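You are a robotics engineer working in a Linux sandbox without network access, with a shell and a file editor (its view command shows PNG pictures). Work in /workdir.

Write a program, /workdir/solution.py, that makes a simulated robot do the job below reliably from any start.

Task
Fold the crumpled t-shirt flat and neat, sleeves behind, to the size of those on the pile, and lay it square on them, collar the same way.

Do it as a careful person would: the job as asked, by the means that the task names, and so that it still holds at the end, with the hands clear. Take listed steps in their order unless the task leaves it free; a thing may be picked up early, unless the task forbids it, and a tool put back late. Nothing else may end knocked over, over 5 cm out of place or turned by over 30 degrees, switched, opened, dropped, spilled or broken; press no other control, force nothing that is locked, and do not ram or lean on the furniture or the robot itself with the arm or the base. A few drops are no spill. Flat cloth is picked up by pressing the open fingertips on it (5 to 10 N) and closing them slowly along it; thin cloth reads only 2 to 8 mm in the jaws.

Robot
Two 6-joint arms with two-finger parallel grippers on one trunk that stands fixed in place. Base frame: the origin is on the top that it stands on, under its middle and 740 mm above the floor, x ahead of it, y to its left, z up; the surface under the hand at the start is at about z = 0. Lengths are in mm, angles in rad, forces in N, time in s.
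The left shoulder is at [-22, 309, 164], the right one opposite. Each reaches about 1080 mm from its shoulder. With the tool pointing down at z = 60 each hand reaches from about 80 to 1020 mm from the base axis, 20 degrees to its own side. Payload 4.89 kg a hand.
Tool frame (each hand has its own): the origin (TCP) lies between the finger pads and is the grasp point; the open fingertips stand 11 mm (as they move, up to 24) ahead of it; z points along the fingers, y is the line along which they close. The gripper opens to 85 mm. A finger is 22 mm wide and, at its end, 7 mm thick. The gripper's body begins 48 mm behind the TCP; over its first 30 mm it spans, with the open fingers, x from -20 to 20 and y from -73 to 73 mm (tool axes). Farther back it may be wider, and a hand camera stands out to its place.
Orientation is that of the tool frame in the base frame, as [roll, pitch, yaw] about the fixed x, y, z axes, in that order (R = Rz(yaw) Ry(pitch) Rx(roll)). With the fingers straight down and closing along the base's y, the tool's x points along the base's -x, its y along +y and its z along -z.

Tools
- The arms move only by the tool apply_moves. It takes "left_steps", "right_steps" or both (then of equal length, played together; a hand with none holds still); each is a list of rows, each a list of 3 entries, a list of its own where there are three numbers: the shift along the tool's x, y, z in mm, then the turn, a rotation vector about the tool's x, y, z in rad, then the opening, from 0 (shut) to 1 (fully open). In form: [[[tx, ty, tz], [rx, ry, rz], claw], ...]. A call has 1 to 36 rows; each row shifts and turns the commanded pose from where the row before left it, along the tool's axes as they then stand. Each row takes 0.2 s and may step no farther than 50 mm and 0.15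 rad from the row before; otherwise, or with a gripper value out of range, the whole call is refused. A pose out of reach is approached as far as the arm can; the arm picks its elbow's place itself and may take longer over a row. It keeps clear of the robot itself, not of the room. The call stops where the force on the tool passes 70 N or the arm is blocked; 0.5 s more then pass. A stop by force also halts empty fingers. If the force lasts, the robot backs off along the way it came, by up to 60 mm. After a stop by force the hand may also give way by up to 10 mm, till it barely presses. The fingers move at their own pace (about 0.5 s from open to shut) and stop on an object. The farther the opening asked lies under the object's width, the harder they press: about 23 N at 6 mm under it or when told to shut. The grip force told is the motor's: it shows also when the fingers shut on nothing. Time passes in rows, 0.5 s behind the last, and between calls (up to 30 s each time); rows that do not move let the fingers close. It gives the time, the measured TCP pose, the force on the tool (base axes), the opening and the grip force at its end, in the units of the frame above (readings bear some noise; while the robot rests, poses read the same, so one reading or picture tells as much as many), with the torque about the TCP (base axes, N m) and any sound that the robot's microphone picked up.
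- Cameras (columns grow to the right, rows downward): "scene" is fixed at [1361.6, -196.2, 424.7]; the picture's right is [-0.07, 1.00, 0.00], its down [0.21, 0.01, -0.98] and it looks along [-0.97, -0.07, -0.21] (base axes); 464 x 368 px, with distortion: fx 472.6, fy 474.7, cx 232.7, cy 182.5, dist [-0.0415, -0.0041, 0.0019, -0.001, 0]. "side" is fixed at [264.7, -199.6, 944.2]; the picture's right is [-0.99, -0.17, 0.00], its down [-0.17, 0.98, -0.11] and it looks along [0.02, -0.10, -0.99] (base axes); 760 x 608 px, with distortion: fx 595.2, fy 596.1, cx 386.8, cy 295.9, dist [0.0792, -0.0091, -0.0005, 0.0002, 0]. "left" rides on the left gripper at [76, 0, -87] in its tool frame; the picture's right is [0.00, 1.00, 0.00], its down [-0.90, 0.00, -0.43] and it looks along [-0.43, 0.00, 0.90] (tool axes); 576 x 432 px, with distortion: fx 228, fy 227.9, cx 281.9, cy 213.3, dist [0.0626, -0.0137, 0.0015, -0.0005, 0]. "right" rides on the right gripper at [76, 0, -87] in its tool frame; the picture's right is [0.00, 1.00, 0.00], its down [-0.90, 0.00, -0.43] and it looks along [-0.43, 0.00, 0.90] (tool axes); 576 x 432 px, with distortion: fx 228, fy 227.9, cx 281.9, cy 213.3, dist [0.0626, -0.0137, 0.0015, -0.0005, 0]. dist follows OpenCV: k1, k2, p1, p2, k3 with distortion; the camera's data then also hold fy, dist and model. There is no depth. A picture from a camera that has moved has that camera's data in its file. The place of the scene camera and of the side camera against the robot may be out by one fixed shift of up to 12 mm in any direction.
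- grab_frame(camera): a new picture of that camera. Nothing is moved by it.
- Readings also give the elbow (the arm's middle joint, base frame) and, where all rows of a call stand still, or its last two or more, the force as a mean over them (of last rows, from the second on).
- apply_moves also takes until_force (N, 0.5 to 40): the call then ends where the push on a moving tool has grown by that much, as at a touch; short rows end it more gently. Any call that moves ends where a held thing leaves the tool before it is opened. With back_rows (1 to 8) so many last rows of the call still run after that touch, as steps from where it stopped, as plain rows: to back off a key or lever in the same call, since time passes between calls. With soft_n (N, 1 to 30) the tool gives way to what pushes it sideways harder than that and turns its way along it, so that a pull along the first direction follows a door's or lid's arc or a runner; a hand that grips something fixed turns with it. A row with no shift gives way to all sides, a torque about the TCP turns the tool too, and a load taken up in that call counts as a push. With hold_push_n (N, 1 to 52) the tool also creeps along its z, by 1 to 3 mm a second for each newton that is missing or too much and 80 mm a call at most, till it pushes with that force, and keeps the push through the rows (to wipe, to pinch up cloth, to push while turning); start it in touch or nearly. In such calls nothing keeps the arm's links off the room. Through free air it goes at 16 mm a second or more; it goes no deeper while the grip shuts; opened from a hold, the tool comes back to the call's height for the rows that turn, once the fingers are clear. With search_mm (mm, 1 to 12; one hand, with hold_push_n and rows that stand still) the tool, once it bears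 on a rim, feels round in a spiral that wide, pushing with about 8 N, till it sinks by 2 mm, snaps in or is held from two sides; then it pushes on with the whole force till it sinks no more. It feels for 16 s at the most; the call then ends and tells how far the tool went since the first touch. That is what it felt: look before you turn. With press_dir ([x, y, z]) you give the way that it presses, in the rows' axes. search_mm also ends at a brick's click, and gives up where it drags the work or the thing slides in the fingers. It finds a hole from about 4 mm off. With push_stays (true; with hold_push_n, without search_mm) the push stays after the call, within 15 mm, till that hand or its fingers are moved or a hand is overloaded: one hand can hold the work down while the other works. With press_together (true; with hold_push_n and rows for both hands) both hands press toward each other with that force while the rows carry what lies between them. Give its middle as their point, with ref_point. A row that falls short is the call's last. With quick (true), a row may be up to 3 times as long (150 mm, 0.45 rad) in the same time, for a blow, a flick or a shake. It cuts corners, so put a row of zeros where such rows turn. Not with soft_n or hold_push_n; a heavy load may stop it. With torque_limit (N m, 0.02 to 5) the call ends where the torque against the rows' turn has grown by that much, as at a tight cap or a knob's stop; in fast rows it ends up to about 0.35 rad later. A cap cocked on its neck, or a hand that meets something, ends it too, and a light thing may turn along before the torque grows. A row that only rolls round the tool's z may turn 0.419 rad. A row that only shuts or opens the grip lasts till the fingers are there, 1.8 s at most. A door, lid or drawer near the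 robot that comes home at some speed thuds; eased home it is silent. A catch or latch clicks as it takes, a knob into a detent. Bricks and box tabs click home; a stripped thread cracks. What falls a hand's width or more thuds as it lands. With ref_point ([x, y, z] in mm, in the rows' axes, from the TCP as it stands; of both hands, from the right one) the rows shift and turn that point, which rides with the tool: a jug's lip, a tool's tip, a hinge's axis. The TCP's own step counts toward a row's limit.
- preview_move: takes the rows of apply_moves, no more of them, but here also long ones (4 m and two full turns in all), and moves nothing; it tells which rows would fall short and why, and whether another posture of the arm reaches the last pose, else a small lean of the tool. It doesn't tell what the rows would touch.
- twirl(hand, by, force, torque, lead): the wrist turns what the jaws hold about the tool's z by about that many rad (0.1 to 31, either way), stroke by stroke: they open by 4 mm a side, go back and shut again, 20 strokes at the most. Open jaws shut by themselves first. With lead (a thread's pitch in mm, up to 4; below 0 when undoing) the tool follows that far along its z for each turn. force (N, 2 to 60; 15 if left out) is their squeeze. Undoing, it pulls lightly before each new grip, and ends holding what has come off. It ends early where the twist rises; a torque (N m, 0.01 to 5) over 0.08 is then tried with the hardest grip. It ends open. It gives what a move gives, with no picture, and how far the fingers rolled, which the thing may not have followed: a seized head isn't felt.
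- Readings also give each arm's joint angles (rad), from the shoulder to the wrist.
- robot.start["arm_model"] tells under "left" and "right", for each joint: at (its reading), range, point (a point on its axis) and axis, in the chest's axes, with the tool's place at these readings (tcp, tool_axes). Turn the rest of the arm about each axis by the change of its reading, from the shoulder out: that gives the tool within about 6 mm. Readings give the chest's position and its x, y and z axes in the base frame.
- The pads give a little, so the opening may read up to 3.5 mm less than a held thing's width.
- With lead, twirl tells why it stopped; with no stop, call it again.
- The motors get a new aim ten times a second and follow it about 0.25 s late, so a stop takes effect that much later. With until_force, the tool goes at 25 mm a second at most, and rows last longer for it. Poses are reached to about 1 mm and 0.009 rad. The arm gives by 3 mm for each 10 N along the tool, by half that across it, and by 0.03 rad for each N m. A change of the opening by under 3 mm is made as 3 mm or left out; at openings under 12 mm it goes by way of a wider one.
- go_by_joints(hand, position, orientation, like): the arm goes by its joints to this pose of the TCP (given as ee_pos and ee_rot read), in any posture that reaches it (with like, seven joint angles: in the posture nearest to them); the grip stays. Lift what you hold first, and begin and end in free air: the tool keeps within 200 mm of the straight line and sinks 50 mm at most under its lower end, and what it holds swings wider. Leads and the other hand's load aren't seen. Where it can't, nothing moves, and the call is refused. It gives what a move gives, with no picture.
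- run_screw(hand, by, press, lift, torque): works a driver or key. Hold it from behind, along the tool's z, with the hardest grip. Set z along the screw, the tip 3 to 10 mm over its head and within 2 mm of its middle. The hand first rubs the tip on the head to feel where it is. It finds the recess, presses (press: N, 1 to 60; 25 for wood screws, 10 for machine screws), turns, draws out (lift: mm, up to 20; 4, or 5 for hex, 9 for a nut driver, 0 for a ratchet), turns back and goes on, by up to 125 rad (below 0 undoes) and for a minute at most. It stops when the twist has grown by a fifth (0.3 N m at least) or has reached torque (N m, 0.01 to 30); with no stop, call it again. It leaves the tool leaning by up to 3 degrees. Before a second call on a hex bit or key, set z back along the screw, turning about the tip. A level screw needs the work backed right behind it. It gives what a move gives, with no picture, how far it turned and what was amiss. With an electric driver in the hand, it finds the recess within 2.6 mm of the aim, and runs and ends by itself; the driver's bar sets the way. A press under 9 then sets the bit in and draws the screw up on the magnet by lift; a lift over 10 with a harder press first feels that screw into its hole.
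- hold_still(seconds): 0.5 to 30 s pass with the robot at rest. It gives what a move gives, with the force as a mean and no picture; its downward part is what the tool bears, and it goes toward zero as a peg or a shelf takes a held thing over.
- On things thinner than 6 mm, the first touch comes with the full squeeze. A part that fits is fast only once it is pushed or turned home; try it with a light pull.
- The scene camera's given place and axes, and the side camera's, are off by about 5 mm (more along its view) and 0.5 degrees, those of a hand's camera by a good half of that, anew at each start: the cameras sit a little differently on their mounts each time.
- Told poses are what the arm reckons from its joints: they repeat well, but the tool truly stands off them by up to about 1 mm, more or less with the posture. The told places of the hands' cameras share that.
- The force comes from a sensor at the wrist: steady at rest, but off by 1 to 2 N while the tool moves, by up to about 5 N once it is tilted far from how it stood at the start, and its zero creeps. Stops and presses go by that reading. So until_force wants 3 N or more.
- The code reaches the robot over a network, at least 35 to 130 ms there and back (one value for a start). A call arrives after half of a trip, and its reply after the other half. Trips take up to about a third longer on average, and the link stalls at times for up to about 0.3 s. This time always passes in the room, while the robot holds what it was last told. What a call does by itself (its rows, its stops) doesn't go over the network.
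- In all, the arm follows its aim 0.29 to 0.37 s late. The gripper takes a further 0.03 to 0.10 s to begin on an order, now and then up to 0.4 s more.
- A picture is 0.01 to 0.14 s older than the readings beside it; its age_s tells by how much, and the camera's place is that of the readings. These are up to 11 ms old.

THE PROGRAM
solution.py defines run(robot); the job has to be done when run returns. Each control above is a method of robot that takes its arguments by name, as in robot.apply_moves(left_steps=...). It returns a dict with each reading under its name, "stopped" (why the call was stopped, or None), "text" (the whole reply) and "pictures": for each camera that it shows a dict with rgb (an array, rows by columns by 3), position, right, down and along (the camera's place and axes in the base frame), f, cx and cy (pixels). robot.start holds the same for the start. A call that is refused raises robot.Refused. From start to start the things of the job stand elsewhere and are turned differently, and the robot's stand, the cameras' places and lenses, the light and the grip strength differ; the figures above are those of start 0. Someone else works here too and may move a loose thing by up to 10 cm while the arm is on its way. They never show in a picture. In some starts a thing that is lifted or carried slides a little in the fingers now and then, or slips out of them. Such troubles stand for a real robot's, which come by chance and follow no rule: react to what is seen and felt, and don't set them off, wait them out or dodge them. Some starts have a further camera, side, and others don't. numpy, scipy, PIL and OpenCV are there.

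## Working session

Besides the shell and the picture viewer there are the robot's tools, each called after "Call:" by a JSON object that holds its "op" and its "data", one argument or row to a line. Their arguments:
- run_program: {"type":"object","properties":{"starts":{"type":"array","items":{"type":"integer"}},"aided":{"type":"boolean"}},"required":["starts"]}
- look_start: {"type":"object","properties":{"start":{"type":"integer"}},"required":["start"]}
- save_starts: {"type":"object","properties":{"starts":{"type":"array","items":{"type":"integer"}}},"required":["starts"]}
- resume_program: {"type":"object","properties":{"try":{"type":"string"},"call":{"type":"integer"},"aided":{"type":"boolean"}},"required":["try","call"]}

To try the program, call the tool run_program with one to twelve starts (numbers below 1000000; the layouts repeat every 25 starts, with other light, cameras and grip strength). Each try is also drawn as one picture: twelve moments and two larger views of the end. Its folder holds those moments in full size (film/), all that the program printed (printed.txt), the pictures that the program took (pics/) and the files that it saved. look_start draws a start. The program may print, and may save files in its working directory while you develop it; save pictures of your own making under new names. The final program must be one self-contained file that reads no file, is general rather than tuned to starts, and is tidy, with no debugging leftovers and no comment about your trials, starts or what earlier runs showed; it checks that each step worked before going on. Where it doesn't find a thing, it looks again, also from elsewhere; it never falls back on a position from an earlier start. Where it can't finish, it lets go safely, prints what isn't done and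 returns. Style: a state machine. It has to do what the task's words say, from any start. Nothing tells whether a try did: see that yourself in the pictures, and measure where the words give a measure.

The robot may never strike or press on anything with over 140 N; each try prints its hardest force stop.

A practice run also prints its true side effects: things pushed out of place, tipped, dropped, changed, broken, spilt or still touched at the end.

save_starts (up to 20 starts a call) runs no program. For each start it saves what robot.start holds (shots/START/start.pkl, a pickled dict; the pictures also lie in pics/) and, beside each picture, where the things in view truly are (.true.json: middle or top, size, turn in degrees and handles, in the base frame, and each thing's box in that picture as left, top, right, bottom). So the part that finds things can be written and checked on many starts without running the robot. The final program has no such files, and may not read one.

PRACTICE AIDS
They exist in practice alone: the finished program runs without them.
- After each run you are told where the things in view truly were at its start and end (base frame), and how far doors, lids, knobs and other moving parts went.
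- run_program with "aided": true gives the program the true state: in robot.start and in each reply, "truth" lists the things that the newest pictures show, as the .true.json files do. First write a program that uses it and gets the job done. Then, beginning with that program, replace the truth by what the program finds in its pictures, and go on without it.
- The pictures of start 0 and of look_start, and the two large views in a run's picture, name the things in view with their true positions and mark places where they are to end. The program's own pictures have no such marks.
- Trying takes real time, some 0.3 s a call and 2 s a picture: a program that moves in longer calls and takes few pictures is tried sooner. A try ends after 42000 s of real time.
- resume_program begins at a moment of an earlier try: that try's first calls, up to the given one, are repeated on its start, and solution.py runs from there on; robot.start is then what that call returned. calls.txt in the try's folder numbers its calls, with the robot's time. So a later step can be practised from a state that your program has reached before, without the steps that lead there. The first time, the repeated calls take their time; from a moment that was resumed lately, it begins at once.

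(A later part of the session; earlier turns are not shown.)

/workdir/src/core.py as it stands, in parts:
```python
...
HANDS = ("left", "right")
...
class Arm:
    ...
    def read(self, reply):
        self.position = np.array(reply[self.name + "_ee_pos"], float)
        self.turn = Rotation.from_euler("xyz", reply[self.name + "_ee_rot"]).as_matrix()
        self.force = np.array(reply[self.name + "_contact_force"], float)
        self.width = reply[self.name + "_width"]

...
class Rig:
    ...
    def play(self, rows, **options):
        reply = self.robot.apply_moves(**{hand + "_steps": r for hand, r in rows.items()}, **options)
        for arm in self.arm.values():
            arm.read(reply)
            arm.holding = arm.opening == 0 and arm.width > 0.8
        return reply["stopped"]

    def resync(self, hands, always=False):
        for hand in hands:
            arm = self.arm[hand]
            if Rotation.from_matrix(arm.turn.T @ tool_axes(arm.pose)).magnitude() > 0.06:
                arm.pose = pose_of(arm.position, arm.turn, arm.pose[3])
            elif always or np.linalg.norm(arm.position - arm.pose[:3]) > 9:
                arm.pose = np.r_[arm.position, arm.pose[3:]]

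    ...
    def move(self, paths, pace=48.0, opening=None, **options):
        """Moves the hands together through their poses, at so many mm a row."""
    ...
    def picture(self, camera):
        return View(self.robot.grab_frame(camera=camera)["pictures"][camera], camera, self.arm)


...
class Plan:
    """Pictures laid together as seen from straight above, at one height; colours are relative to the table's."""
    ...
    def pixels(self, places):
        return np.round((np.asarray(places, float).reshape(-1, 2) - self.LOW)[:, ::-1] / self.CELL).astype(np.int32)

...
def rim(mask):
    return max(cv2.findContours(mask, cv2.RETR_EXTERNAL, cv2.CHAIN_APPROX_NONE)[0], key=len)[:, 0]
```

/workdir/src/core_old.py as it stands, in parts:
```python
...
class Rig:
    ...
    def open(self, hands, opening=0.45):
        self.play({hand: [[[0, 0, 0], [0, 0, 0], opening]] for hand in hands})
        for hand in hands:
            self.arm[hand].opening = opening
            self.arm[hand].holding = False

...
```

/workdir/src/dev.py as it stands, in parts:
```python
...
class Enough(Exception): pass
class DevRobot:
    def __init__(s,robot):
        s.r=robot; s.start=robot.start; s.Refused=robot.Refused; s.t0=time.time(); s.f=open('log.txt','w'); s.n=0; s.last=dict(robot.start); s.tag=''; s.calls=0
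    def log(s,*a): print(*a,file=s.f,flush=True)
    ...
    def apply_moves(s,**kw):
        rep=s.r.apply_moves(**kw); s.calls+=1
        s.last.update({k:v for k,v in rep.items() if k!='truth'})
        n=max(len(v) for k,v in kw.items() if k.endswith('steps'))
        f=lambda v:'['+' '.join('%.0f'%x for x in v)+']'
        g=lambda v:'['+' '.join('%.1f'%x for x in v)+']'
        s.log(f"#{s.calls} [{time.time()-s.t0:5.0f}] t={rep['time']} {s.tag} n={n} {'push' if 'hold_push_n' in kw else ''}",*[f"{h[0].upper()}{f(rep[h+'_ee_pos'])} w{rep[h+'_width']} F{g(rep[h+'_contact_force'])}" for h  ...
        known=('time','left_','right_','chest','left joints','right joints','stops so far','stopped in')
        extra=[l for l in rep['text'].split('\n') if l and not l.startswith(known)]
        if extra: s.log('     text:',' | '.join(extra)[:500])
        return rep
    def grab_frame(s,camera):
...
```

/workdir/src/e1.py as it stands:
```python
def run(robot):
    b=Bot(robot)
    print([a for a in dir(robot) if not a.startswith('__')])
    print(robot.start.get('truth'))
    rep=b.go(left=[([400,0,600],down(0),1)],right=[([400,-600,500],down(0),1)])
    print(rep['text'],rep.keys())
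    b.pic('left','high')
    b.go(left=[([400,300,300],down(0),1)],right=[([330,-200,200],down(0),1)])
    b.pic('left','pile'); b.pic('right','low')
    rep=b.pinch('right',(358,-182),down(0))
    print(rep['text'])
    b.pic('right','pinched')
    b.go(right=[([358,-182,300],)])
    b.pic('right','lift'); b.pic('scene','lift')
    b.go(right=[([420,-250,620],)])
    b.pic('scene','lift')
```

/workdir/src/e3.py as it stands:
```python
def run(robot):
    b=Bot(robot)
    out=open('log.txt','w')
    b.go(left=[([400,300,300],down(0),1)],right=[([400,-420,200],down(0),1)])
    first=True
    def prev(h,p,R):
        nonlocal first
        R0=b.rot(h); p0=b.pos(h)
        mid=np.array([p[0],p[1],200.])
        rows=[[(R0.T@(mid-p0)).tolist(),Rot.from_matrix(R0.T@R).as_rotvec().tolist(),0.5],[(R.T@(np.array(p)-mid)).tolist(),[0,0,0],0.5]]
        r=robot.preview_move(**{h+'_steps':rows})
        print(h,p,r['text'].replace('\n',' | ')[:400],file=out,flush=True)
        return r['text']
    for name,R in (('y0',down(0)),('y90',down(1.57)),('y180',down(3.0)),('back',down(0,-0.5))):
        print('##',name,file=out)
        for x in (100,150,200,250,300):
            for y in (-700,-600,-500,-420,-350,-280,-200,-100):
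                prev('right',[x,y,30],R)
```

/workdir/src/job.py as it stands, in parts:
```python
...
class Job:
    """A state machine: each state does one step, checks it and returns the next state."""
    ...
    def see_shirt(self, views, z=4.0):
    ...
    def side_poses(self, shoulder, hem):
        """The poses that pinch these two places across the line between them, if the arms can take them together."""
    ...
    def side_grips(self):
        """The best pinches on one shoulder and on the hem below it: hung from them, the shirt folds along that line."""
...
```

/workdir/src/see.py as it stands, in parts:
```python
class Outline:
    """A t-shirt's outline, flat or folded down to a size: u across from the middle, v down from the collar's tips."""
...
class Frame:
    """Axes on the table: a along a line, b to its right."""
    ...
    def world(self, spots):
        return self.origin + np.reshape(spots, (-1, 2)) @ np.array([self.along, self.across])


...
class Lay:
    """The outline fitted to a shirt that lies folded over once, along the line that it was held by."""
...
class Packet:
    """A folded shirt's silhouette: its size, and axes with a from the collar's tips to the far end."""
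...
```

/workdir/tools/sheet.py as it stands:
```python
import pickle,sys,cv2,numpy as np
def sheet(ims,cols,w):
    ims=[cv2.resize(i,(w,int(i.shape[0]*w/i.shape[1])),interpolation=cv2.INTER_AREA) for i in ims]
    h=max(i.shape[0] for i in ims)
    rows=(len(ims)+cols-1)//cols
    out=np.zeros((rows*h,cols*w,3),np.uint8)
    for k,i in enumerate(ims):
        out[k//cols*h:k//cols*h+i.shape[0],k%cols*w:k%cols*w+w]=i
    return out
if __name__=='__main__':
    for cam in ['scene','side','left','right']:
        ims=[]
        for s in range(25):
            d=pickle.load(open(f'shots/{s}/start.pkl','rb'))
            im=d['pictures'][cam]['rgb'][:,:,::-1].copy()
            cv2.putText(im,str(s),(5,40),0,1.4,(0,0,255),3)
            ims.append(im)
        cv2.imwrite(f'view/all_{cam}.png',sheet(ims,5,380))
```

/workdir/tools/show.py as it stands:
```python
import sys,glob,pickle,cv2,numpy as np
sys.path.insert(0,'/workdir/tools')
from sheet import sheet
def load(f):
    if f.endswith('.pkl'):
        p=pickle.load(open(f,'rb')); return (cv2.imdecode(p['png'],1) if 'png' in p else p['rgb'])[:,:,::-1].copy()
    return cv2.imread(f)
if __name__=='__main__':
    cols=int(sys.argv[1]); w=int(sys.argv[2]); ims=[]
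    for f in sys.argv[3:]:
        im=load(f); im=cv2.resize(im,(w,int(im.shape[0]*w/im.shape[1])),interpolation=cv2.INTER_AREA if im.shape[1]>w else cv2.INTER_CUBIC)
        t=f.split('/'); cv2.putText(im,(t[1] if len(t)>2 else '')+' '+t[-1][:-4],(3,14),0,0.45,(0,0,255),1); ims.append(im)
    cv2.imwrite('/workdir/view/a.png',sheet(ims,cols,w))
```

```bash
cd /workdir; for s in 0 1 2 3 4 5 6 8 9 10 11 12; do echo "=== $s"; grep -E "push|STOP|survey>|shoulders>|pile \[|END|Error|text:" runs/008_start$s/log.txt | sed -E 's/\[ *[0-9]+\] //; s/n=1 push//; s/ F\[[^]]*\]//g; s/stopped in row//' | cut -c1-170 | head -34; done
```

```text
=== 0
#5 t=8.2 find_pile n=9  L[397 269 49] w85.2 R[330 -580 560] w85.2 STOP  7 (left hand): the force on the tool changed by as much as was asked; the c
   pile [[351. 290.]] -0.1 275 351 top 29.700000000000003 edge 570.0
   1 t=12.4 survey>draw_out
#13 t=18.8 draw_out  L[420 230 420] w85.2 R[359 -182 31] w6.0 
#19 t=36.7 take_tail  L[452 -147 28] w6.0 R[400 -760 128] w5.2 
   2 t=49.8 survey>take_side mis 0.16 lw False up False cr 257 226
#28 t=60.1 take_side  L[466 -185 25] w0.0 R[149 -612 29] w5.6 
   3 t=65.2 survey>take_side mis 0.15 lw False up False cr 258 226
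#34 t=74.6 take_side  L[467 -187 25] w0.0 R[150 -612 29] w4.0 
   4 t=80.2 survey>take_side mis 0.15 lw False up False cr 262 231
#40 t=87.0 take_side  L[467 -187 25] w0.0 R[214 -575 28] w2.0 
   5 t=92.5 survey>take_side mis 0.15 lw False up False cr 260 226
#46 t=103.1 take_side  L[467 -188 25] w0.0 R[151 -616 29] w5.6 
   6 t=108.5 survey>take_side mis 0.15 lw False up False cr 262 222
END Enough()
=== 1
#5 t=8.3 find_pile n=9  L[390 269 49] w85.1 R[330 -580 560] w85.1 STOP  7 (left hand): the force on the tool changed by as much as was asked; the c
   pile [[344. 291.]] -0.0 273 349 top 30.200000000000003 edge 570.0
   1 t=12.4 survey>draw_out
#13 t=23.4 draw_out  L[421 230 420] w85.1 R[246 -68 32] w5.9 
#19 t=43.2 take_tail  L[402 -126 31] w6.8 R[400 -759 129] w2.0 
#20 t=44.5 spread n=9  L[446 -98 187] w0.0 R[444 -736 220] w2.0 STOP  3 (left hand): the held thing left the tool; the commanded pose is now the 
#28 t=63.0 take_tail  L[367 -123 31] w5.6 R[400 -760 130] w2.0 
   2 t=77.1 survey>take_side mis 0.26 lw False up True cr 190 286
#38 t=87.6 take_side  L[396 -170 28] w5.9 R[207 -633 26] w0.0 
   3 t=92.6 survey>take_side mis 0.26 lw False up True cr 294 239
#44 t=102.8 take_side  L[399 -169 27] w8.8 R[205 -629 27] w0.0 
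   4 t=107.9 survey>take_side mis 0.26 lw False up True cr 292 241
END Enough()
=== 2
#5 t=8.7 find_pile n=9  L[398 273 49] w85.3 R[330 -580 560] w85.3 STOP  7 (left hand): the force on the tool changed by as much as was asked; the c
   pile [[355. 295.]] 0.4 270 346 top 29.9 edge 564.0
   1 t=12.9 survey>draw_out
#13 t=19.5 draw_out  L[420 230 421] w85.3 R[324 -164 31] w7.1 
#19 t=37.2 take_tail  L[364 -170 28] w5.2 R[400 -760 127] w6.0 
   2 t=50.9 survey>take_side mis 0.31 lw False up False cr 223 220
#28 t=58.4 take_side  L[436 -227 26] w0.0 R[169 -627 35] w3.6 
   3 t=63.7 survey>take_side mis 0.31 lw False up False cr 223 219
#34 t=74.2 take_side  L[435 -225 26] w0.0 R[166 -627 34] w6.4 
   4 t=79.8 survey>take_side mis 0.30 lw False up False cr 223 220
#40 t=86.8 take_side  L[436 -225 26] w0.0 R[167 -627 34] w3.2 
   5 t=92.0 survey>take_side mis 0.30 lw False up False cr 224 222
#46 t=102.9 take_side  L[436 -225 26] w0.0 R[170 -629 35] w7.1 
   6 t=108.1 survey>take_side mis 0.30 lw False up False cr 224 222
END Enough()
=== 3
#5 t=8.5 find_pile n=9  L[391 274 49] w85.1 R[330 -579 560] w85.1 STOP  7 (left hand): the force on the tool changed by as much as was asked; the c
   pile [[347. 292.]] 0.4 273 350 top 30.299999999999997 edge 574.0
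   1 t=12.9 survey>draw_out
#11 t=16.2 draw_out n=7  L[361 79 489] w85.1 R[288 -324 428] w85.1 STOP  6 (right hand): the arm was blocked; the commanded pose is now the measured
     text: the right forearm leant on something, up to 187 N | hardest press of base, trunk or arm so far: 43 N
     text: hardest press of base, trunk or arm so far: 43 N
     text: hardest press of base, trunk or arm so far: 43 N
   2 t=19.1 survey>draw_out
     text: hardest press of base, trunk or arm so far: 43 N
     text: hardest press of base, trunk or arm so far: 43 N
#18 t=27.7 draw_out  L[420 228 419] w36.1 R[258 40 29] w4.2 
     text: hardest press of base, trunk or arm so far: 43 N
     text: hardest press of base, trunk or arm so far: 43 N
     text: hardest press of base, trunk or arm so far: 43 N
     text: hardest press of base, trunk or arm so far: 43 N
     text: hardest press of base, trunk or arm so far: 43 N
#24 t=46.4 take_tail  L[319 -230 31] w6.5 R[396 -760 133] w3.4 
     text: hardest press of base, trunk or arm so far: 43 N
     text: hardest press of base, trunk or arm so far: 43 N
     text: hardest press of base, trunk or arm so far: 43 N
     text: hardest press of base, trunk or arm so far: 43 N
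     text: hardest press of base, trunk or arm so far: 43 N
     text: hardest press of base, trunk or arm so far: 43 N
   3 t=59.5 survey>take_side mis 0.30 lw False up True cr 278 345
     text: hardest press of base, trunk or arm so far: 43 N
#33 t=66.5 take_side  L[430 -316 26] w0.0 R[290 -698 28] w0.0 
     text: hardest press of base, trunk or arm so far: 43 N
     text: hardest press of base, trunk or arm so far: 43 N
     text: hardest press of base, trunk or arm so far: 43 N
   4 t=71.2 survey>take_side mis 0.33 lw False up True cr 269 338
     text: hardest press of base, trunk or arm so far: 43 N
#39 t=77.4 take_side  L[422 -303 26] w0.8 R[306 -669 26] w0.0 
     text: hardest press of base, trunk or arm so far: 43 N
     text: hardest press of base, trunk or arm so far: 43 N
=== 4
#5 t=8.2 find_pile n=9  L[394 274 48] w85.1 R[330 -580 560] w85.1 STOP  8 (left hand): the force on the tool changed by as much as was asked; the c
   pile [[351. 292.]] 0.5 274 350 top 29.4 edge 576.0
   1 t=12.4 survey>draw_out
#13 t=18.9 draw_out  L[420 231 421] w85.1 R[305 -164 30] w7.3 
#19 t=32.9 take_tail  L[450 -174 31] w5.3 R[398 -760 128] w5.9 
   2 t=45.5 survey>draw_out mis 0.57 lw False up False cr 339 191
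#29 t=52.7 draw_out  L[419 230 418] w36.0 R[161 -708 27] w4.3 
#35 t=67.9 take_tail  L[422 -92 28] w5.3 R[400 -760 128] w4.0 
   3 t=82.5 survey>take_side mis 0.15 lw False up False cr 206 204
#45 t=92.5 take_side  L[160 4 29] w7.9 R[414 -459 27] w0.0 
   4 t=96.8 survey>take_side mis 0.16 lw False up False cr 276 250
#51 t=102.9 take_side  L[423 -162 26] w0.0 R[254 -601 27] w2.3 
   5 t=107.8 survey>take_side mis 0.15 lw False up False cr 275 250
END Enough()
=== 5
#5 t=9.2 find_pile n=9  L[394 276 49] w85.3 R[330 -580 560] w85.3 STOP  7 (left hand): the force on the tool changed by as much as was asked; the c
   pile [[349. 296.]] 0.4 271 347 top 30.4 edge 568.0
   1 t=13.6 survey>draw_out
#13 t=23.7 draw_out  L[420 230 421] w85.3 R[260 -78 32] w2.9 
#19 t=39.6 take_tail  L[311 -41 26] w0.0 R[399 -760 129] w2.3 
#27 t=60.6 take_tail  L[474 -38 27] w0.0 R[399 -760 130] w2.0 
#35 t=83.8 take_tail  L[492 -36 28] w1.7 R[399 -759 129] w2.0 
END GiveUp('the shirt is not on the table')
=== 6
#5 t=8.3 find_pile n=9  L[392 279 49] w85.2 R[330 -580 560] w85.2 STOP  7 (left hand): the force on the tool changed by as much as was asked; the c
   pile [[348. 296.]] 0.5 273 348 top 30.0 edge 570.0
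   1 t=12.6 survey>draw_out
#13 t=18.8 draw_out  L[420 230 421] w85.2 R[346 -185 30] w6.5 
#19 t=32.8 take_tail  L[385 -130 28] w4.1 R[400 -759 129] w5.3 
   2 t=46.0 survey>take_side mis 0.23 lw False up False cr 281 279
#29 t=52.4 take_side  L[446 -223 26] w0.0 R[200 -634 33] w8.3 
   3 t=57.5 survey>take_side mis 0.23 lw False up False cr 284 279
#35 t=64.7 take_side  L[446 -224 26] w0.0 R[200 -640 31] w8.8 
   4 t=70.3 survey>take_side mis 0.22 lw False up False cr 285 278
#41 t=76.8 take_side  L[446 -224 26] w0.0 R[204 -638 31] w8.8 
   5 t=82.3 survey>take_side mis 0.22 lw False up False cr 283 277
#47 t=89.5 take_side  L[446 -223 26] w0.0 R[204 -640 31] w8.8 
   6 t=94.6 survey>take_side mis 0.22 lw False up False cr 281 273
#53 t=105.0 take_side  L[445 -223 26] w5.3 R[208 -649 29] w8.3 
   7 t=116.3 survey>draw_out mis 0.55 lw False up False cr 1 215
END Enough()
=== 8
#5 t=8.3 find_pile n=9  L[394 271 50] w85.1 R[330 -580 560] w85.1 STOP  7 (left hand): the force on the tool changed by as much as was asked; the c
   pile [[352. 289.]] 0.7 274 350 top 30.5 edge 566.0
   1 t=12.5 survey>draw_out
#13 t=19.6 draw_out  L[421 229 421] w85.1 R[332 -136 30] w6.7 
#19 t=36.5 take_tail  L[507 -166 29] w3.9 R[399 -760 128] w5.9 
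   2 t=49.0 survey>take_side mis 0.13 lw False up False cr 243 219
#28 t=55.5 take_side  L[446 -213 26] w0.0 R[197 -684 28] w4.5 
   3 t=60.7 survey>take_side mis 0.14 lw False up False cr 242 218
#34 t=66.8 take_side  L[442 -206 26] w0.0 R[254 -632 26] w2.0 
   4 t=71.3 survey>take_side mis 0.14 lw False up False cr 243 219
#40 t=77.5 take_side  L[445 -214 26] w0.0 R[254 -633 26] w0.0 
   5 t=82.0 survey>take_side mis 0.14 lw False up False cr 240 216
#46 t=92.3 take_side  L[443 -210 27] w3.6 R[200 -684 27] w3.6 
   6 t=104.5 survey>draw_out mis 0.94 lw False up False cr 50 41
#56 t=111.7 draw_out  L[418 230 418] w36.4 R[540 -144 28] w2.5 
#62 t=127.5 take_tail  L[362 -84 28] w3.9 R[399 -760 127] w2.5 
   7 t=142.6 survey>draw_out mis 0.12 lw False up False cr 333 235
END Enough()
=== 9
#5 t=8.0 find_pile n=9  L[388 223 50] w85.2 R[330 -580 560] w85.2 STOP  7 (left hand): the force on the tool changed by as much as was asked; the c
   pile [[345. 242.]] 0.6 275 351 top 30.5 edge 566.0
   1 t=12.0 survey>draw_out
#13 t=18.3 draw_out  L[420 230 420] w85.2 R[310 -86 29] w4.1 
#19 t=32.5 take_tail  L[438 -176 26] w0.0 R[399 -760 128] w3.6 
#27 t=52.7 take_tail  L[456 -166 26] w0.0 R[399 -760 128] w3.6 
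#35 t=70.5 take_tail  L[431 -178 27] w0.0 R[399 -759 128] w3.6 
#43 t=88.5 take_tail  L[434 -176 30] w0.0 R[399 -759 128] w3.6 
#51 t=107.8 take_tail  L[434 -170 31] w0.0 R[399 -759 129] w3.6 
#59 t=127.4 take_tail  L[434 -164 32] w0.0 R[398 -758 129] w3.6 
#67 t=146.2 take_tail  L[431 -166 26] w0.0 R[399 -758 128] w3.6 
#75 t=165.0 take_tail  L[422 -166 26] w0.0 R[398 -758 129] w3.6 
#83 t=184.4 take_tail  L[433 -168 26] w0.0 R[398 -757 129] w3.6 
#91 t=204.7 take_tail  L[436 -166 26] w1.9 R[398 -757 129] w3.6 
   2 t=216.4 survey>take_side mis 0.35 lw False up False cr 453 558
END Enough()
=== 10
#5 t=8.2 find_pile n=9  L[393 272 49] w85.0 R[330 -580 560] w85.0 STOP  7 (left hand): the force on the tool changed by as much as was asked; the c
   pile [[350. 291.]] 0.6 271 347 top 30.299999999999997 edge 574.0
   1 t=12.1 survey>draw_out
#13 t=18.7 draw_out  L[420 230 420] w85.0 R[303 0 29] w3.5 
#19 t=35.7 take_tail  L[318 -240 29] w3.1 R[400 -761 128] w3.5 
   2 t=47.8 survey>take_side mis 0.31 lw False up True cr 239 329
#28 t=53.7 take_side  L[421 -316 26] w0.0 R[301 -718 29] w2.1 
   3 t=58.0 survey>take_side mis 0.35 lw False up True cr 236 339
#34 t=67.8 take_side  L[407 -302 26] w0.0 R[295 -711 28] w4.5 
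   4 t=72.6 survey>take_side mis 0.32 lw False up True cr 241 334
#40 t=78.7 take_side  L[409 -299 26] w0.0 R[296 -715 28] w2.1 
   5 t=83.6 survey>take_side mis 0.32 lw False up True cr 242 339
#46 t=89.3 take_side  L[420 -321 26] w1.8 R[297 -717 28] w2.1 
   6 t=104.6 survey>draw_out mis 0.48 lw False up False cr 7 164
#57 t=111.5 draw_out  L[421 230 417] w35.7 R[547 -449 27] w1.0 
#58 t=114.7 lay_rope n=13  L[421 230 417] w35.7 R[408 -71 857] w0.0 STOP  13 (right hand): the held thing left the tool; the commanded pose is now th
   7 t=118.9 survey>draw_out
END Enough()
=== 11
#5 t=8.4 find_pile n=9  L[394 273 48] w85.3 R[330 -580 560] w85.3 STOP  8 (left hand): the force on the tool changed by as much as was asked; the c
   pile [[351. 294.]] 0.4 272 348 top 29.0 edge 570.0
   1 t=13.5 survey>draw_out
#13 t=25.2 draw_out  L[420 230 420] w85.3 R[245 -43 29] w5.2 
#19 t=46.2 take_tail  L[315 -220 28] w7.5 R[400 -761 128] w4.9 
#22 t=51.0 spread n=1  L[625 46 567] w4.3 R[624 -647 569] w0.0 STOP  1 (right hand): the held thing left the tool; the commanded pose is now the
   2 t=63.0 survey>draw_out
#32 t=70.1 draw_out  L[419 230 420] w35.1 R[445 -391 30] w4.9 
#38 t=85.2 take_tail  L[454 -135 28] w1.7 R[400 -760 129] w4.1 
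#39 t=86.5 spread n=9  L[491 -102 201] w0.0 R[448 -735 228] w4.1 STOP  4 (left hand): the held thing left the tool; the commanded pose is now the 
#47 t=107.8 take_tail  L[405 -129 28] w1.7 R[400 -760 130] w3.5 
#49 t=111.8 spread n=1  L[628 56 566] w0.3 R[622 -655 571] w3.5 STOP  1 (left hand): the held thing left the tool; the commanded pose is now the 
#57 t=129.1 take_tail  L[324 -111 28] w0.0 R[405 -762 128] w3.5 
#65 t=147.4 take_tail  L[312 -114 33] w0.0 R[404 -762 128] w3.2 
#73 t=165.6 take_tail  L[336 -142 27] w0.0 R[404 -761 129] w3.2 
#81 t=183.7 take_tail  L[340 -121 27] w0.0 R[403 -761 129] w2.9 
#89 t=203.7 take_tail  L[404 -118 26] w0.0 R[403 -760 129] w2.9 
#97 t=222.6 take_tail  L[418 -119 26] w0.0 R[403 -760 129] w2.9 
#105 t=242.4 take_tail  L[436 -103 27] w0.0 R[412 -759 130] w2.3 
#113 t=259.9 take_tail  L[406 -120 32] w0.0 R[414 -759 129] w2.3 
#121 t=276.8 take_tail  L[394 -124 32] w0.0 R[414 -759 129] w2.3 
#129 t=293.9 take_tail  L[396 -124 30] w0.0 R[414 -759 128] w2.3 
#137 t=310.6 take_tail  L[382 -136 31] w0.0 R[415 -758 129] w2.3 
#145 t=327.6 take_tail  L[382 -132 30] w0.0 R[416 -757 128] w2.3 
#153 t=344.4 take_tail  L[407 -132 33] w0.0 R[416 -758 127] w2.3 
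#161 t=361.3 take_tail  L[387 -128 29] w0.0 R[417 -757 128] w2.3 
END GiveUp('it took too many attempts')
=== 12
#5 t=8.3 find_pile n=9  L[393 280 49] w85.1 R[330 -580 560] w85.1 STOP  7 (left hand): the force on the tool changed by as much as was asked; the c
   pile [[349. 297.]] 0.4 273 350 top 30.4 edge 572.0
   1 t=12.6 survey>draw_out
#13 t=19.8 draw_out  L[420 231 420] w85.1 R[342 23 29] w3.5 
#19 t=38.9 take_tail  L[326 -226 29] w7.3 R[399 -760 129] w3.5 
   2 t=51.7 survey>take_side mis 0.25 lw False up True cr 336 377
#28 t=58.0 take_side  L[448 -330 27] w0.9 R[322 -684 26] w0.0 
   3 t=63.0 survey>take_side mis 0.25 lw False up True cr 334 377
#34 t=69.2 take_side  L[440 -304 26] w0.0 R[324 -682 26] w0.0 
   4 t=74.2 survey>take_side mis 0.24 lw False up True cr 345 383
#40 t=80.4 take_side  L[443 -305 26] w1.5 R[325 -682 26] w0.0 
   5 t=85.6 survey>take_side mis 0.23 lw False up True cr 345 382
#46 t=95.8 take_side  L[446 -305 26] w1.5 R[329 -681 26] w0.0 
   6 t=100.8 survey>take_side mis 0.23 lw False up True cr 344 381
#52 t=107.4 take_side  L[448 -305 26] w1.1 R[327 -682 26] w0.0 
   7 t=112.1 survey>take_side mis 0.23 lw False up True cr 349 385
END Enough()
```

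```bash
cd /workdir; python3 tools/show.py 3 600 runs/008_start{0,1,2,3,4,6,8,10,12}/v02.jpg runs/008_start3/v03.jpg runs/008_start4/v03.jpg runs/008_start8/v07.jpg; grep -n -B3 -A6 "hold_push" src/e1.py src/e2.py src/e3.py src/base0.py | head -90; ls runs
```

```text
src/e2.py-7-    b.go(**{h:[([xy[0],xy[1],110],R,op),([xy[0],xy[1],60],R,op)]},tag='over')
src/e2.py-8-    if var==0:
src/e2.py-9-        b.go(**{h:[([xy[0],xy[1],32],R,op)]},speed=15,tag='down')
src/e2.py:10:        b.raw(**{h+'_steps':[[[0,0,0],[0,0,0],0]]},hold_push_n=6,tag='pinch')
src/e2.py-11-    elif var==1:
src/e2.py-12-        b.go(**{h:[([xy[0],xy[1],30],R,op)]},speed=15,tag='down')
src/e2.py-13-        b.raw(**{h+'_steps':[[[0,0,0],[0,0,0],0]]},tag='pinch')
src/e2.py-14-    else:
src/e2.py-15-        b.go(**{h:[([xy[0],xy[1],36],R,op)]},speed=15,tag='down')
src/e2.py-16-        b.raw(**{h+'_steps':[[[0,0,0.3],[0,0,0],op*(1-(i+1)/4)] for i in range(4)]},tag='pinch')
--
src/base0.py-56-        s.go(**{h:[([xy[0],xy[1],zfrom],R,opening)]},tag='over')
src/base0.py-57-        s.go(**{h:[([xy[0],xy[1],0],R,opening)]},speed=10,until_force=4,tag='touch')
src/base0.py-58-        rows=[[[0,0,0],[0,0,0],opening*(1-(i+1)/n)] for i in range(n)]+[[[0,0,0],[0,0,0],0]]*2
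src/base0.py:59:        return s.raw(**{h+'_steps':rows},hold_push_n=force,tag='pinch')
004_start0
005_start0
005_start1
005_start2
006_start0
007_start0
007_start1
007_start10
007_start11
007_start12
007_start2
007_start3
007_start4
007_start5
007_start6
007_start8
007_start9
008_start0
008_start1
008_start10
008_start11
008_start12
008_start2
008_start3
008_start4
008_start5
008_start6
008_start8
008_start9
```

View /workdir/view/a.png

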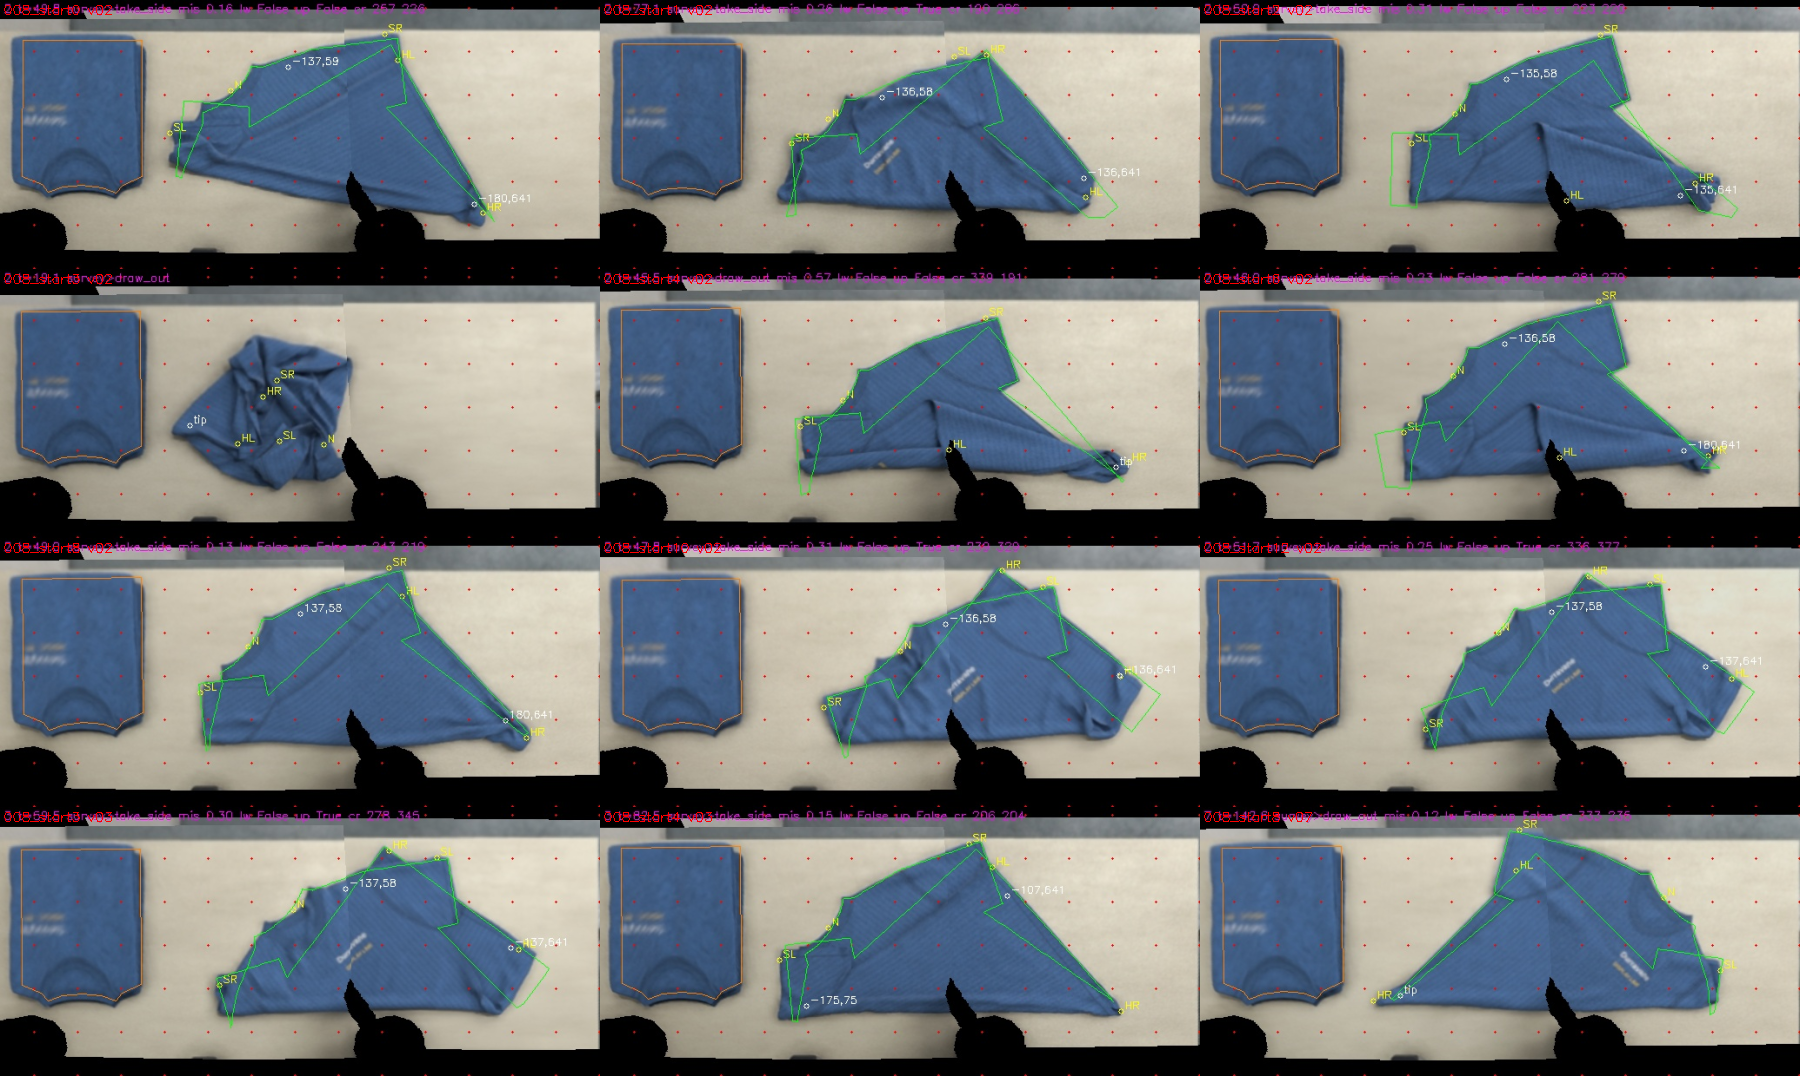

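```bash
cd /workdir; python3 - <<'E'
s=open('src/dev.py').read()
s=s.replace('''s.r=robot; s.start=robot.start;''','''s.limit=1e9; s.r=robot; s.start=dict(robot.start); s.start.setdefault('chest position',[0,0,164]); s.start.setdefault('arm_model',{h:{'point':[[60,y,0]]} for h,y in zip(HANDS,(420,-420))});''')
s=s.replace('''        rep=s.r.apply_moves(**kw); s.calls+=1
''','''        if s.last.get('time',0)>s.limit: raise Enough()
        rep=s.r.apply_moves(**kw); s.calls+=1
''')
s=s.replace("'stops so far','stopped in')","'stops so far','stopped in','hardest press')")
s+='''
def dev_setup(job,y=292):
    job.edge=550.; job.pile_top=38.
    p=Packet.__new__(Packet); p.frame=Frame((161,y),(1,0)); p.width,p.length=286.,372.; job.pile=p
    plan=Plan([]); job.pile_patch=cv2.fillPoly(np.zeros(plan.seen.shape,np.uint8),[plan.pixels(p.frame.world(Outline(310,410).corners[:,::-1]-[20,0]))],1)
'''
open('src/dev.py','w').write(s)
E
cat > src/e6.py <<'E'

def run(robot):
    r=DevRobot(robot); r.log(time.ctime(),list(robot.start)); r.log(robot.start.get('text'))
    job=Job(r); dev_setup(job); rig=job.rig
    for a in rig.arm.values(): a.opening=0.42
    job.held=[np.array(HELD[0]),np.array(HELD[1])] if False else None
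    try:
        sight=job.see_shirt([rig.picture(h) for h in HANDS])
        ys=sight.rim[:,1]; job.sight=sight
        job.lay=Lay(sight,[np.array([172.,ys.max()-25]),np.array([172.,ys.min()+45])])
        top,hem=job.side_grips(); poses=job.side_poses(top.place,hem.place)
        r.log(top,hem)
        op,z,still,n,F=VARIANT
        rig.move({h:[np.r_[p[:2],zz,p[3:]] for zz in (160,z+24,z)] for h,p in poses.items()},pace=[95,55,12],opening=op)
        rows=[[[0,0,0],[0,0,0],op]]*still+[[[0,0,0],[0,0,0],op*(1-(i+1)/n)] for i in range(n)]
        for a in rig.arm.values(): a.opening=0
        rig.play({h:rows for h in HANDS},hold_push_n=F); rig.resync(HANDS,True)
        for h in HANDS: rig.picture(h)
        rig.move({h:[rig[h].pose+[0,0,140,0,0,0]] for h in HANDS})
        for h in HANDS: rig.picture(h)
        r.grab_frame(camera='scene')
    except Exception:
        import traceback; r.log(traceback.format_exc()); print('crash')
    r.log(time.ctime())
VARIANT=(0.42,29,4,5,7)
E
cat src/core.py src/see.py src/job.py src/dev.py src/e6.py > solution.py; sed -n 22,28p runs/008_start12/calls.txt | cut -c1-150; sed -n 22,28p runs/008_start8/calls.txt | cut -c1-150; grep -n "^#2[2-6] " runs/008_start{8,12}/log.txt | cut -c1-140
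```

```text
22 47.6 s apply_moves
23 48.7 s apply_moves
24 51.7 s apply_moves
25 51.9 s grab_frame
26 52.0 s grab_frame
27 56.3 s apply_moves
28 58.0 s apply_moves
22 44.5 s apply_moves
23 46.0 s apply_moves
24 49.0 s apply_moves
25 49.1 s grab_frame
26 49.3 s grab_frame
27 53.4 s apply_moves
28 55.5 s apply_moves
runs/008_start8/log.txt:31:#22 [ 1990] t=44.5 spread n=18  L[173 32 35] w3.9 F[1.4 -3.2 0.8] R[172 -669 36] w5.9 F[1.0 3.6 4.5] 
runs/008_start8/log.txt:32:#23 [ 2093] t=46.0 spread n=1  L[172 33 33] w36.1 F[0.6 -0.2 -0.4] R[171 -669 36] w36.1 F[0.0 0.5 0.4] 
runs/008_start8/log.txt:34:#24 [ 2183] t=49.0 survey n=11  L[299 -80 557] w36.1 F[0.6 0.3 -0.6] R[328 -580 558] w36.1 F[-0.3 1.0 -0.7] 
runs/008_start8/log.txt:35:#25 pic 7 left survey ([[158, -731, 2], [485, -445, 6], [262, 18, 7], [550, -416, 1], [369, -91, 2]], 0.57)
runs/008_start8/log.txt:36:#26 pic 8 right survey ([[158, -731, 2], [485, -445, 6], [262, 18, 7], [550, -416, 1], [369, -91, 2]], 0.57)
runs/008_start12/log.txt:31:#22 [ 1876] t=47.6 spread n=19  L[172 -18 36] w6.4 F[0.9 -2.1 0.7] R[171 -669 36] w3.5 F[0.2 3.0 0.5] 
runs/008_start12/log.txt:32:#23 [ 1933] t=48.7 spread n=1  L[171 -18 34] w35.2 F[0.3 -0.1 -0.1] R[171 -670 36] w35.6 F[-1.0 0.9 -0.5] 
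runs/008_start12/log.txt:34:#24 [ 1999] t=51.7 survey n=11  L[299 -80 559] w35.2 F[-0.3 0.3 0.0] R[328 -579 559] w35.6 F[0.0 0.8 -1.0] 
runs/008_start12/log.txt:35:#25 pic 7 left survey ([[530, -415, 5], [295, -743, 2], [513, -555, 11], [179, -40, 22], [400, -207, 2]], 0.53)
runs/008_start12/log.txt:36:#26 pic 8 right survey ([[530, -415, 5], [295, -743, 2], [513, -555, 11], [179, -40, 22], [400, -207, 2]], 0.53)
```

Call:
{"op": "resume_program", "data": {
  "try": "008_start12",
  "call": 24,
  "aided": true
}}

```text
start 12: the program ran to its end; ended at 61 s after 10 calls; force stops 0; side effects: work tee is still touched; picture: runs/009_start12/film.png
truly, at the start (base frame, mm): blue work t-shirt middle [338.0, -174.0, 16.0], its own corners (two of the hem, then the upper outer ends) [[384.0, -154.0, 36.0], [284.0, -84.0, 38.0], [278.0, -179.0, 35.0], [417.0, -192.0, 43.0]], the middle of its top edge [256.0, -280.0, 35.0], 30% lying open
truly, at the end (base frame, mm): blue work t-shirt middle [323.0, -416.0, 34.0], its own corners (two of the hem, then the upper outer ends) [[530.0, -501.0, 7.0], [368.0, -697.0, 74.0], [496.0, -506.0, 15.0], [203.0, -78.0, 21.0]], the middle of its top edge [428.0, -230.0, 53.0], 41% lying open; white basket middle [-90.0, -710.0, 30.0], turned 90.0 degrees
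```

Call:
{"op": "resume_program", "data": {
  "try": "008_start8",
  "call": 24,
  "aided": true
}}

```text
start 8: the program ran to its end; ended at 63 s after 10 calls; force stops 0; side effects: work tee is still touched; picture: runs/010_start8/film.png
truly, at the start (base frame, mm): blue work t-shirt middle [286.0, -156.0, 16.0], its own corners (two of the hem, then the upper outer ends) [[332.0, -136.0, 36.0], [232.0, -66.0, 38.0], [226.0, -161.0, 35.0], [365.0, -174.0, 43.0]], the middle of its top edge [204.0, -262.0, 35.0], 30% lying open; folded blue t-shirt middle [347.0, 294.0, 29.0], turned 91.0 degrees; folded blue t-shirt middle [329.0, 289.0, 9.0], turned 89.0 degrees
truly, at the end (base frame, mm): blue work t-shirt middle [312.0, -348.0, 41.0], its own corners (two of the hem, then the upper outer ends) [[183.0, -744.0, 102.0], [425.0, -458.0, 2.0], [317.0, -16.0, 7.0], [494.0, -317.0, 1.0]], the middle of its top edge [420.0, -119.0, 45.0], 37% lying open; white basket middle [-90.0, -710.0, 30.0], turned 90.0 degrees
```

```bash
cd /workdir; ls -dt runs/* | head -3; for d in $(ls -dt runs/* | head -2); do cut -c1-260 $d/log.txt; done
```

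```text
runs/010_start8
runs/009_start12
runs/008_start10
Tue Dec 29 02:40:57 2026 ['stopped', 'text', 'time', 'left_ee_pos', 'left_ee_rot', 'left_contact_force', 'left_moment', 'left_width', 'left_gripper_force', 'left_joint angles', 'left_elbow', 'right_ee_pos', 'right_ee_rot', 'right_contact_force', 'right_moment'
time: 49.0
left_ee_pos: [299.2, -79.5, 556.7]
left_ee_rot: [3.138, 0.004, -3.14]
left_contact_force: [0.6, 0.3, -0.6]
left_moment: [-0.04, 0.07, -0.02]
left_width: 36.1
left_gripper_force: 0.0
left_joint angles: [0.881, 0.281, 0.0, 0.674, 0.953, 1.576, 0.883]
left_elbow: [130.2, 323.9, 572.0]
right_ee_pos: [328.5, -579.8, 558.1]
right_ee_rot: [-3.14, 0.005, -3.14]
right_contact_force: [-0.3, 1.0, -0.7]
right_moment: [-0.15, -0.06, 0.0]
right_width: 36.1
right_gripper_force: 0.0
right_joint angles: [-0.984, -0.323, 0.0, 1.258, 0.939, 1.567, -0.986]
right_elbow: [-8.9, -304.2, 567.0]
left joints allow a turn about the tool's z of: [3.84, -2.094]
right joints allow a turn about the tool's z of: [4.014, -1.92]
chest position: [-0.0, -0.2, 164.1]
chest axes: [[1.0, 0.0, 0.0], [0.0, 1.0, 0.0], [0.0, 0.0, 1.0]]
#1 pic 1 left  ([[158, -731, 2], [485, -445, 6], [262, 18, 7], [550, -416, 1], [369, -91, 2]], 0.57)
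#2 pic 2 right  ([[158, -731, 2], [485, -445, 6], [262, 18, 7], [550, -416, 1], [369, -91, 2]], 0.57)
Grip(point=array([143.        ,  61.12389381]), place=array([ 447.65691707, -218.84972314]), cost=0.0) Grip(point=array([180., 641.]), place=array([ 196., -686.]), cost=70.18721900940471)
#3 [   32] t=52.9  n=12  L[446 -221 29] w36.1 F[0.0 -0.1 -0.3] R[194 -684 30] w36.4 F[0.1 0.4 1.1] 
#4 [  347] t=61.0  n=9 push L[447 -222 27] w6.4 F[-1.0 0.7 7.9] R[194 -685 28] w7.3 F[0.0 1.6 6.7] 
#5 pic 3 left  ([[157, -750, 2], [489, -443, 6], [268, 16, 7], [550, -409, 1], [376, -96, 2]], 0.55)
#6 pic 4 right  ([[157, -750, 2], [489, -443, 6], [268, 16, 7], [550, -409, 1], [376, -96, 2]], 0.55)
#7 [  396] t=62.5  n=3  L[446 -220 163] w3.1 F[-0.4 -0.1 -1.1] R[194 -685 165] w6.7 F[0.4 0.7 -0.6] 
#8 pic 5 left  ([[183, -743, 102], [425, -458, 2], [317, -16, 7], [494, -317, 1], [421, -120, 45]], 0.37)
#9 pic 6 right  ([[182, -744, 102], [425, -458, 2], [317, -16, 7], [494, -317, 1], [421, -119, 45]], 0.37)
#10 pic 7 scene  ([[183, -744, 102], [425, -458, 2], [317, -16, 7], [494, -317, 1], [421, -119, 45]], 0.37)
Tue Dec 29 02:47:54 2026
Tue Dec 29 02:08:09 2026 ['stopped', 'text', 'time', 'left_ee_pos', 'left_ee_rot', 'left_contact_force', 'left_moment', 'left_width', 'left_gripper_force', 'left_joint angles', 'left_elbow', 'right_ee_pos', 'right_ee_rot', 'right_contact_force', 'right_moment'
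time: 51.7
left_ee_pos: [299.5, -79.7, 558.5]
left_ee_rot: [-3.14, 0.002, 3.138]
left_contact_force: [-0.3, 0.3, 0.0]
left_moment: [-0.06, 0.0, 0.01]
left_width: 35.2
left_gripper_force: 0.1
left_joint angles: [0.88, 0.283, 0.0, 0.667, 0.951, 1.571, 0.876]
left_elbow: [129.9, 324.0, 572.2]
right_ee_pos: [328.0, -578.6, 559.2]
right_ee_rot: [-3.136, 0.003, 3.139]
right_contact_force: [0.0, 0.8, -1.0]
right_moment: [-0.13, -0.02, 0.0]
right_width: 35.6
right_gripper_force: 0.0
right_joint angles: [-0.979, -0.323, 0.0, 1.257, 0.939, 1.571, -0.977]
right_elbow: [-10.0, -303.8, 567.1]
left joints allow a turn about the tool's z of: [3.84, -2.094]
right joints allow a turn about the tool's z of: [4.014, -1.92]
chest position: [-0.0, 0.0, 164.1]
chest axes: [[1.0, 0.0, 0.0], [0.0, 1.0, 0.0], [0.0, 0.0, 1.0]]
#1 pic 1 left  ([[530, -415, 5], [295, -743, 2], [513, -555, 11], [179, -40, 22], [400, -207, 2]], 0.53)
#2 pic 2 right  ([[530, -415, 5], [295, -743, 2], [513, -555, 11], [179, -40, 22], [400, -207, 2]], 0.53)
Grip(point=array([143.        ,  61.12389381]), place=array([ 450.5048448 , -332.72515987]), cost=0.0) Grip(point=array([143., 641.]), place=array([ 319.75415423, -688.84460604]), cost=0.0)
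#3 [   29] t=55.6  n=12  L[450 -332 29] w35.6 F[-0.2 0.3 0.6] R[319 -687 29] w35.6 F[0.4 1.2 0.3] 
#4 [  152] t=59.1  n=9 push L[450 -332 27] w2.9 F[-0.8 1.5 7.1] R[320 -688 27] w2.4 F[-0.9 1.1 6.7] 
#5 pic 3 left  ([[533, -414, 5], [311, -745, 2], [519, -552, 11], [178, -39, 22], [406, -210, 2]], 0.52)
#6 pic 4 right  ([[533, -414, 5], [311, -745, 2], [519, -552, 11], [178, -39, 22], [406, -210, 2]], 0.52)
#7 [  235] t=60.7  n=3  L[450 -331 164] w2.9 F[0.1 0.2 -0.5] R[320 -688 163] w2.4 F[-0.8 0.4 -1.4] 
#8 pic 5 left  ([[530, -500, 7], [368, -703, 72], [496, -506, 15], [203, -79, 21], [428, -230, 53]], 0.41)
#9 pic 6 right  ([[530, -500, 7], [364, -695, 72], [496, -506, 15], [203, -78, 21], [428, -230, 53]], 0.41)
#10 pic 7 scene  ([[530, -501, 7], [367, -695, 74], [496, -506, 15], [203, -79, 21], [428, -230, 53]], 0.41)
Tue Dec 29 02:12:23 2026
```

```bash
cd /workdir; ls runs/009_start12 runs/010_start8; python3 tools/show.py 3 620 runs/009_start12/p00{3,4}*.pkl runs/009_start12/p007*.pkl runs/009_start12/p00{5,6}*.pkl runs/010_start8/p007*.pkl runs/010_start8/p00{3,5,6}*.pkl
```

```text
runs/009_start12:
calls.txt
film
film.png
log.txt
p001__left.pkl
p002__right.pkl
p003__left.pkl
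p004__right.pkl
p005__left.pkl
p006__right.pkl
p007__scene.pkl
pics
printed.txt
solution.py

runs/010_start8:
calls.txt
film
film.png
log.txt
p001__left.pkl
p002__right.pkl
p003__left.pkl
p004__right.pkl
p005__left.pkl
p006__right.pkl
p007__scene.pkl
pics
printed.txt
solution.py
```

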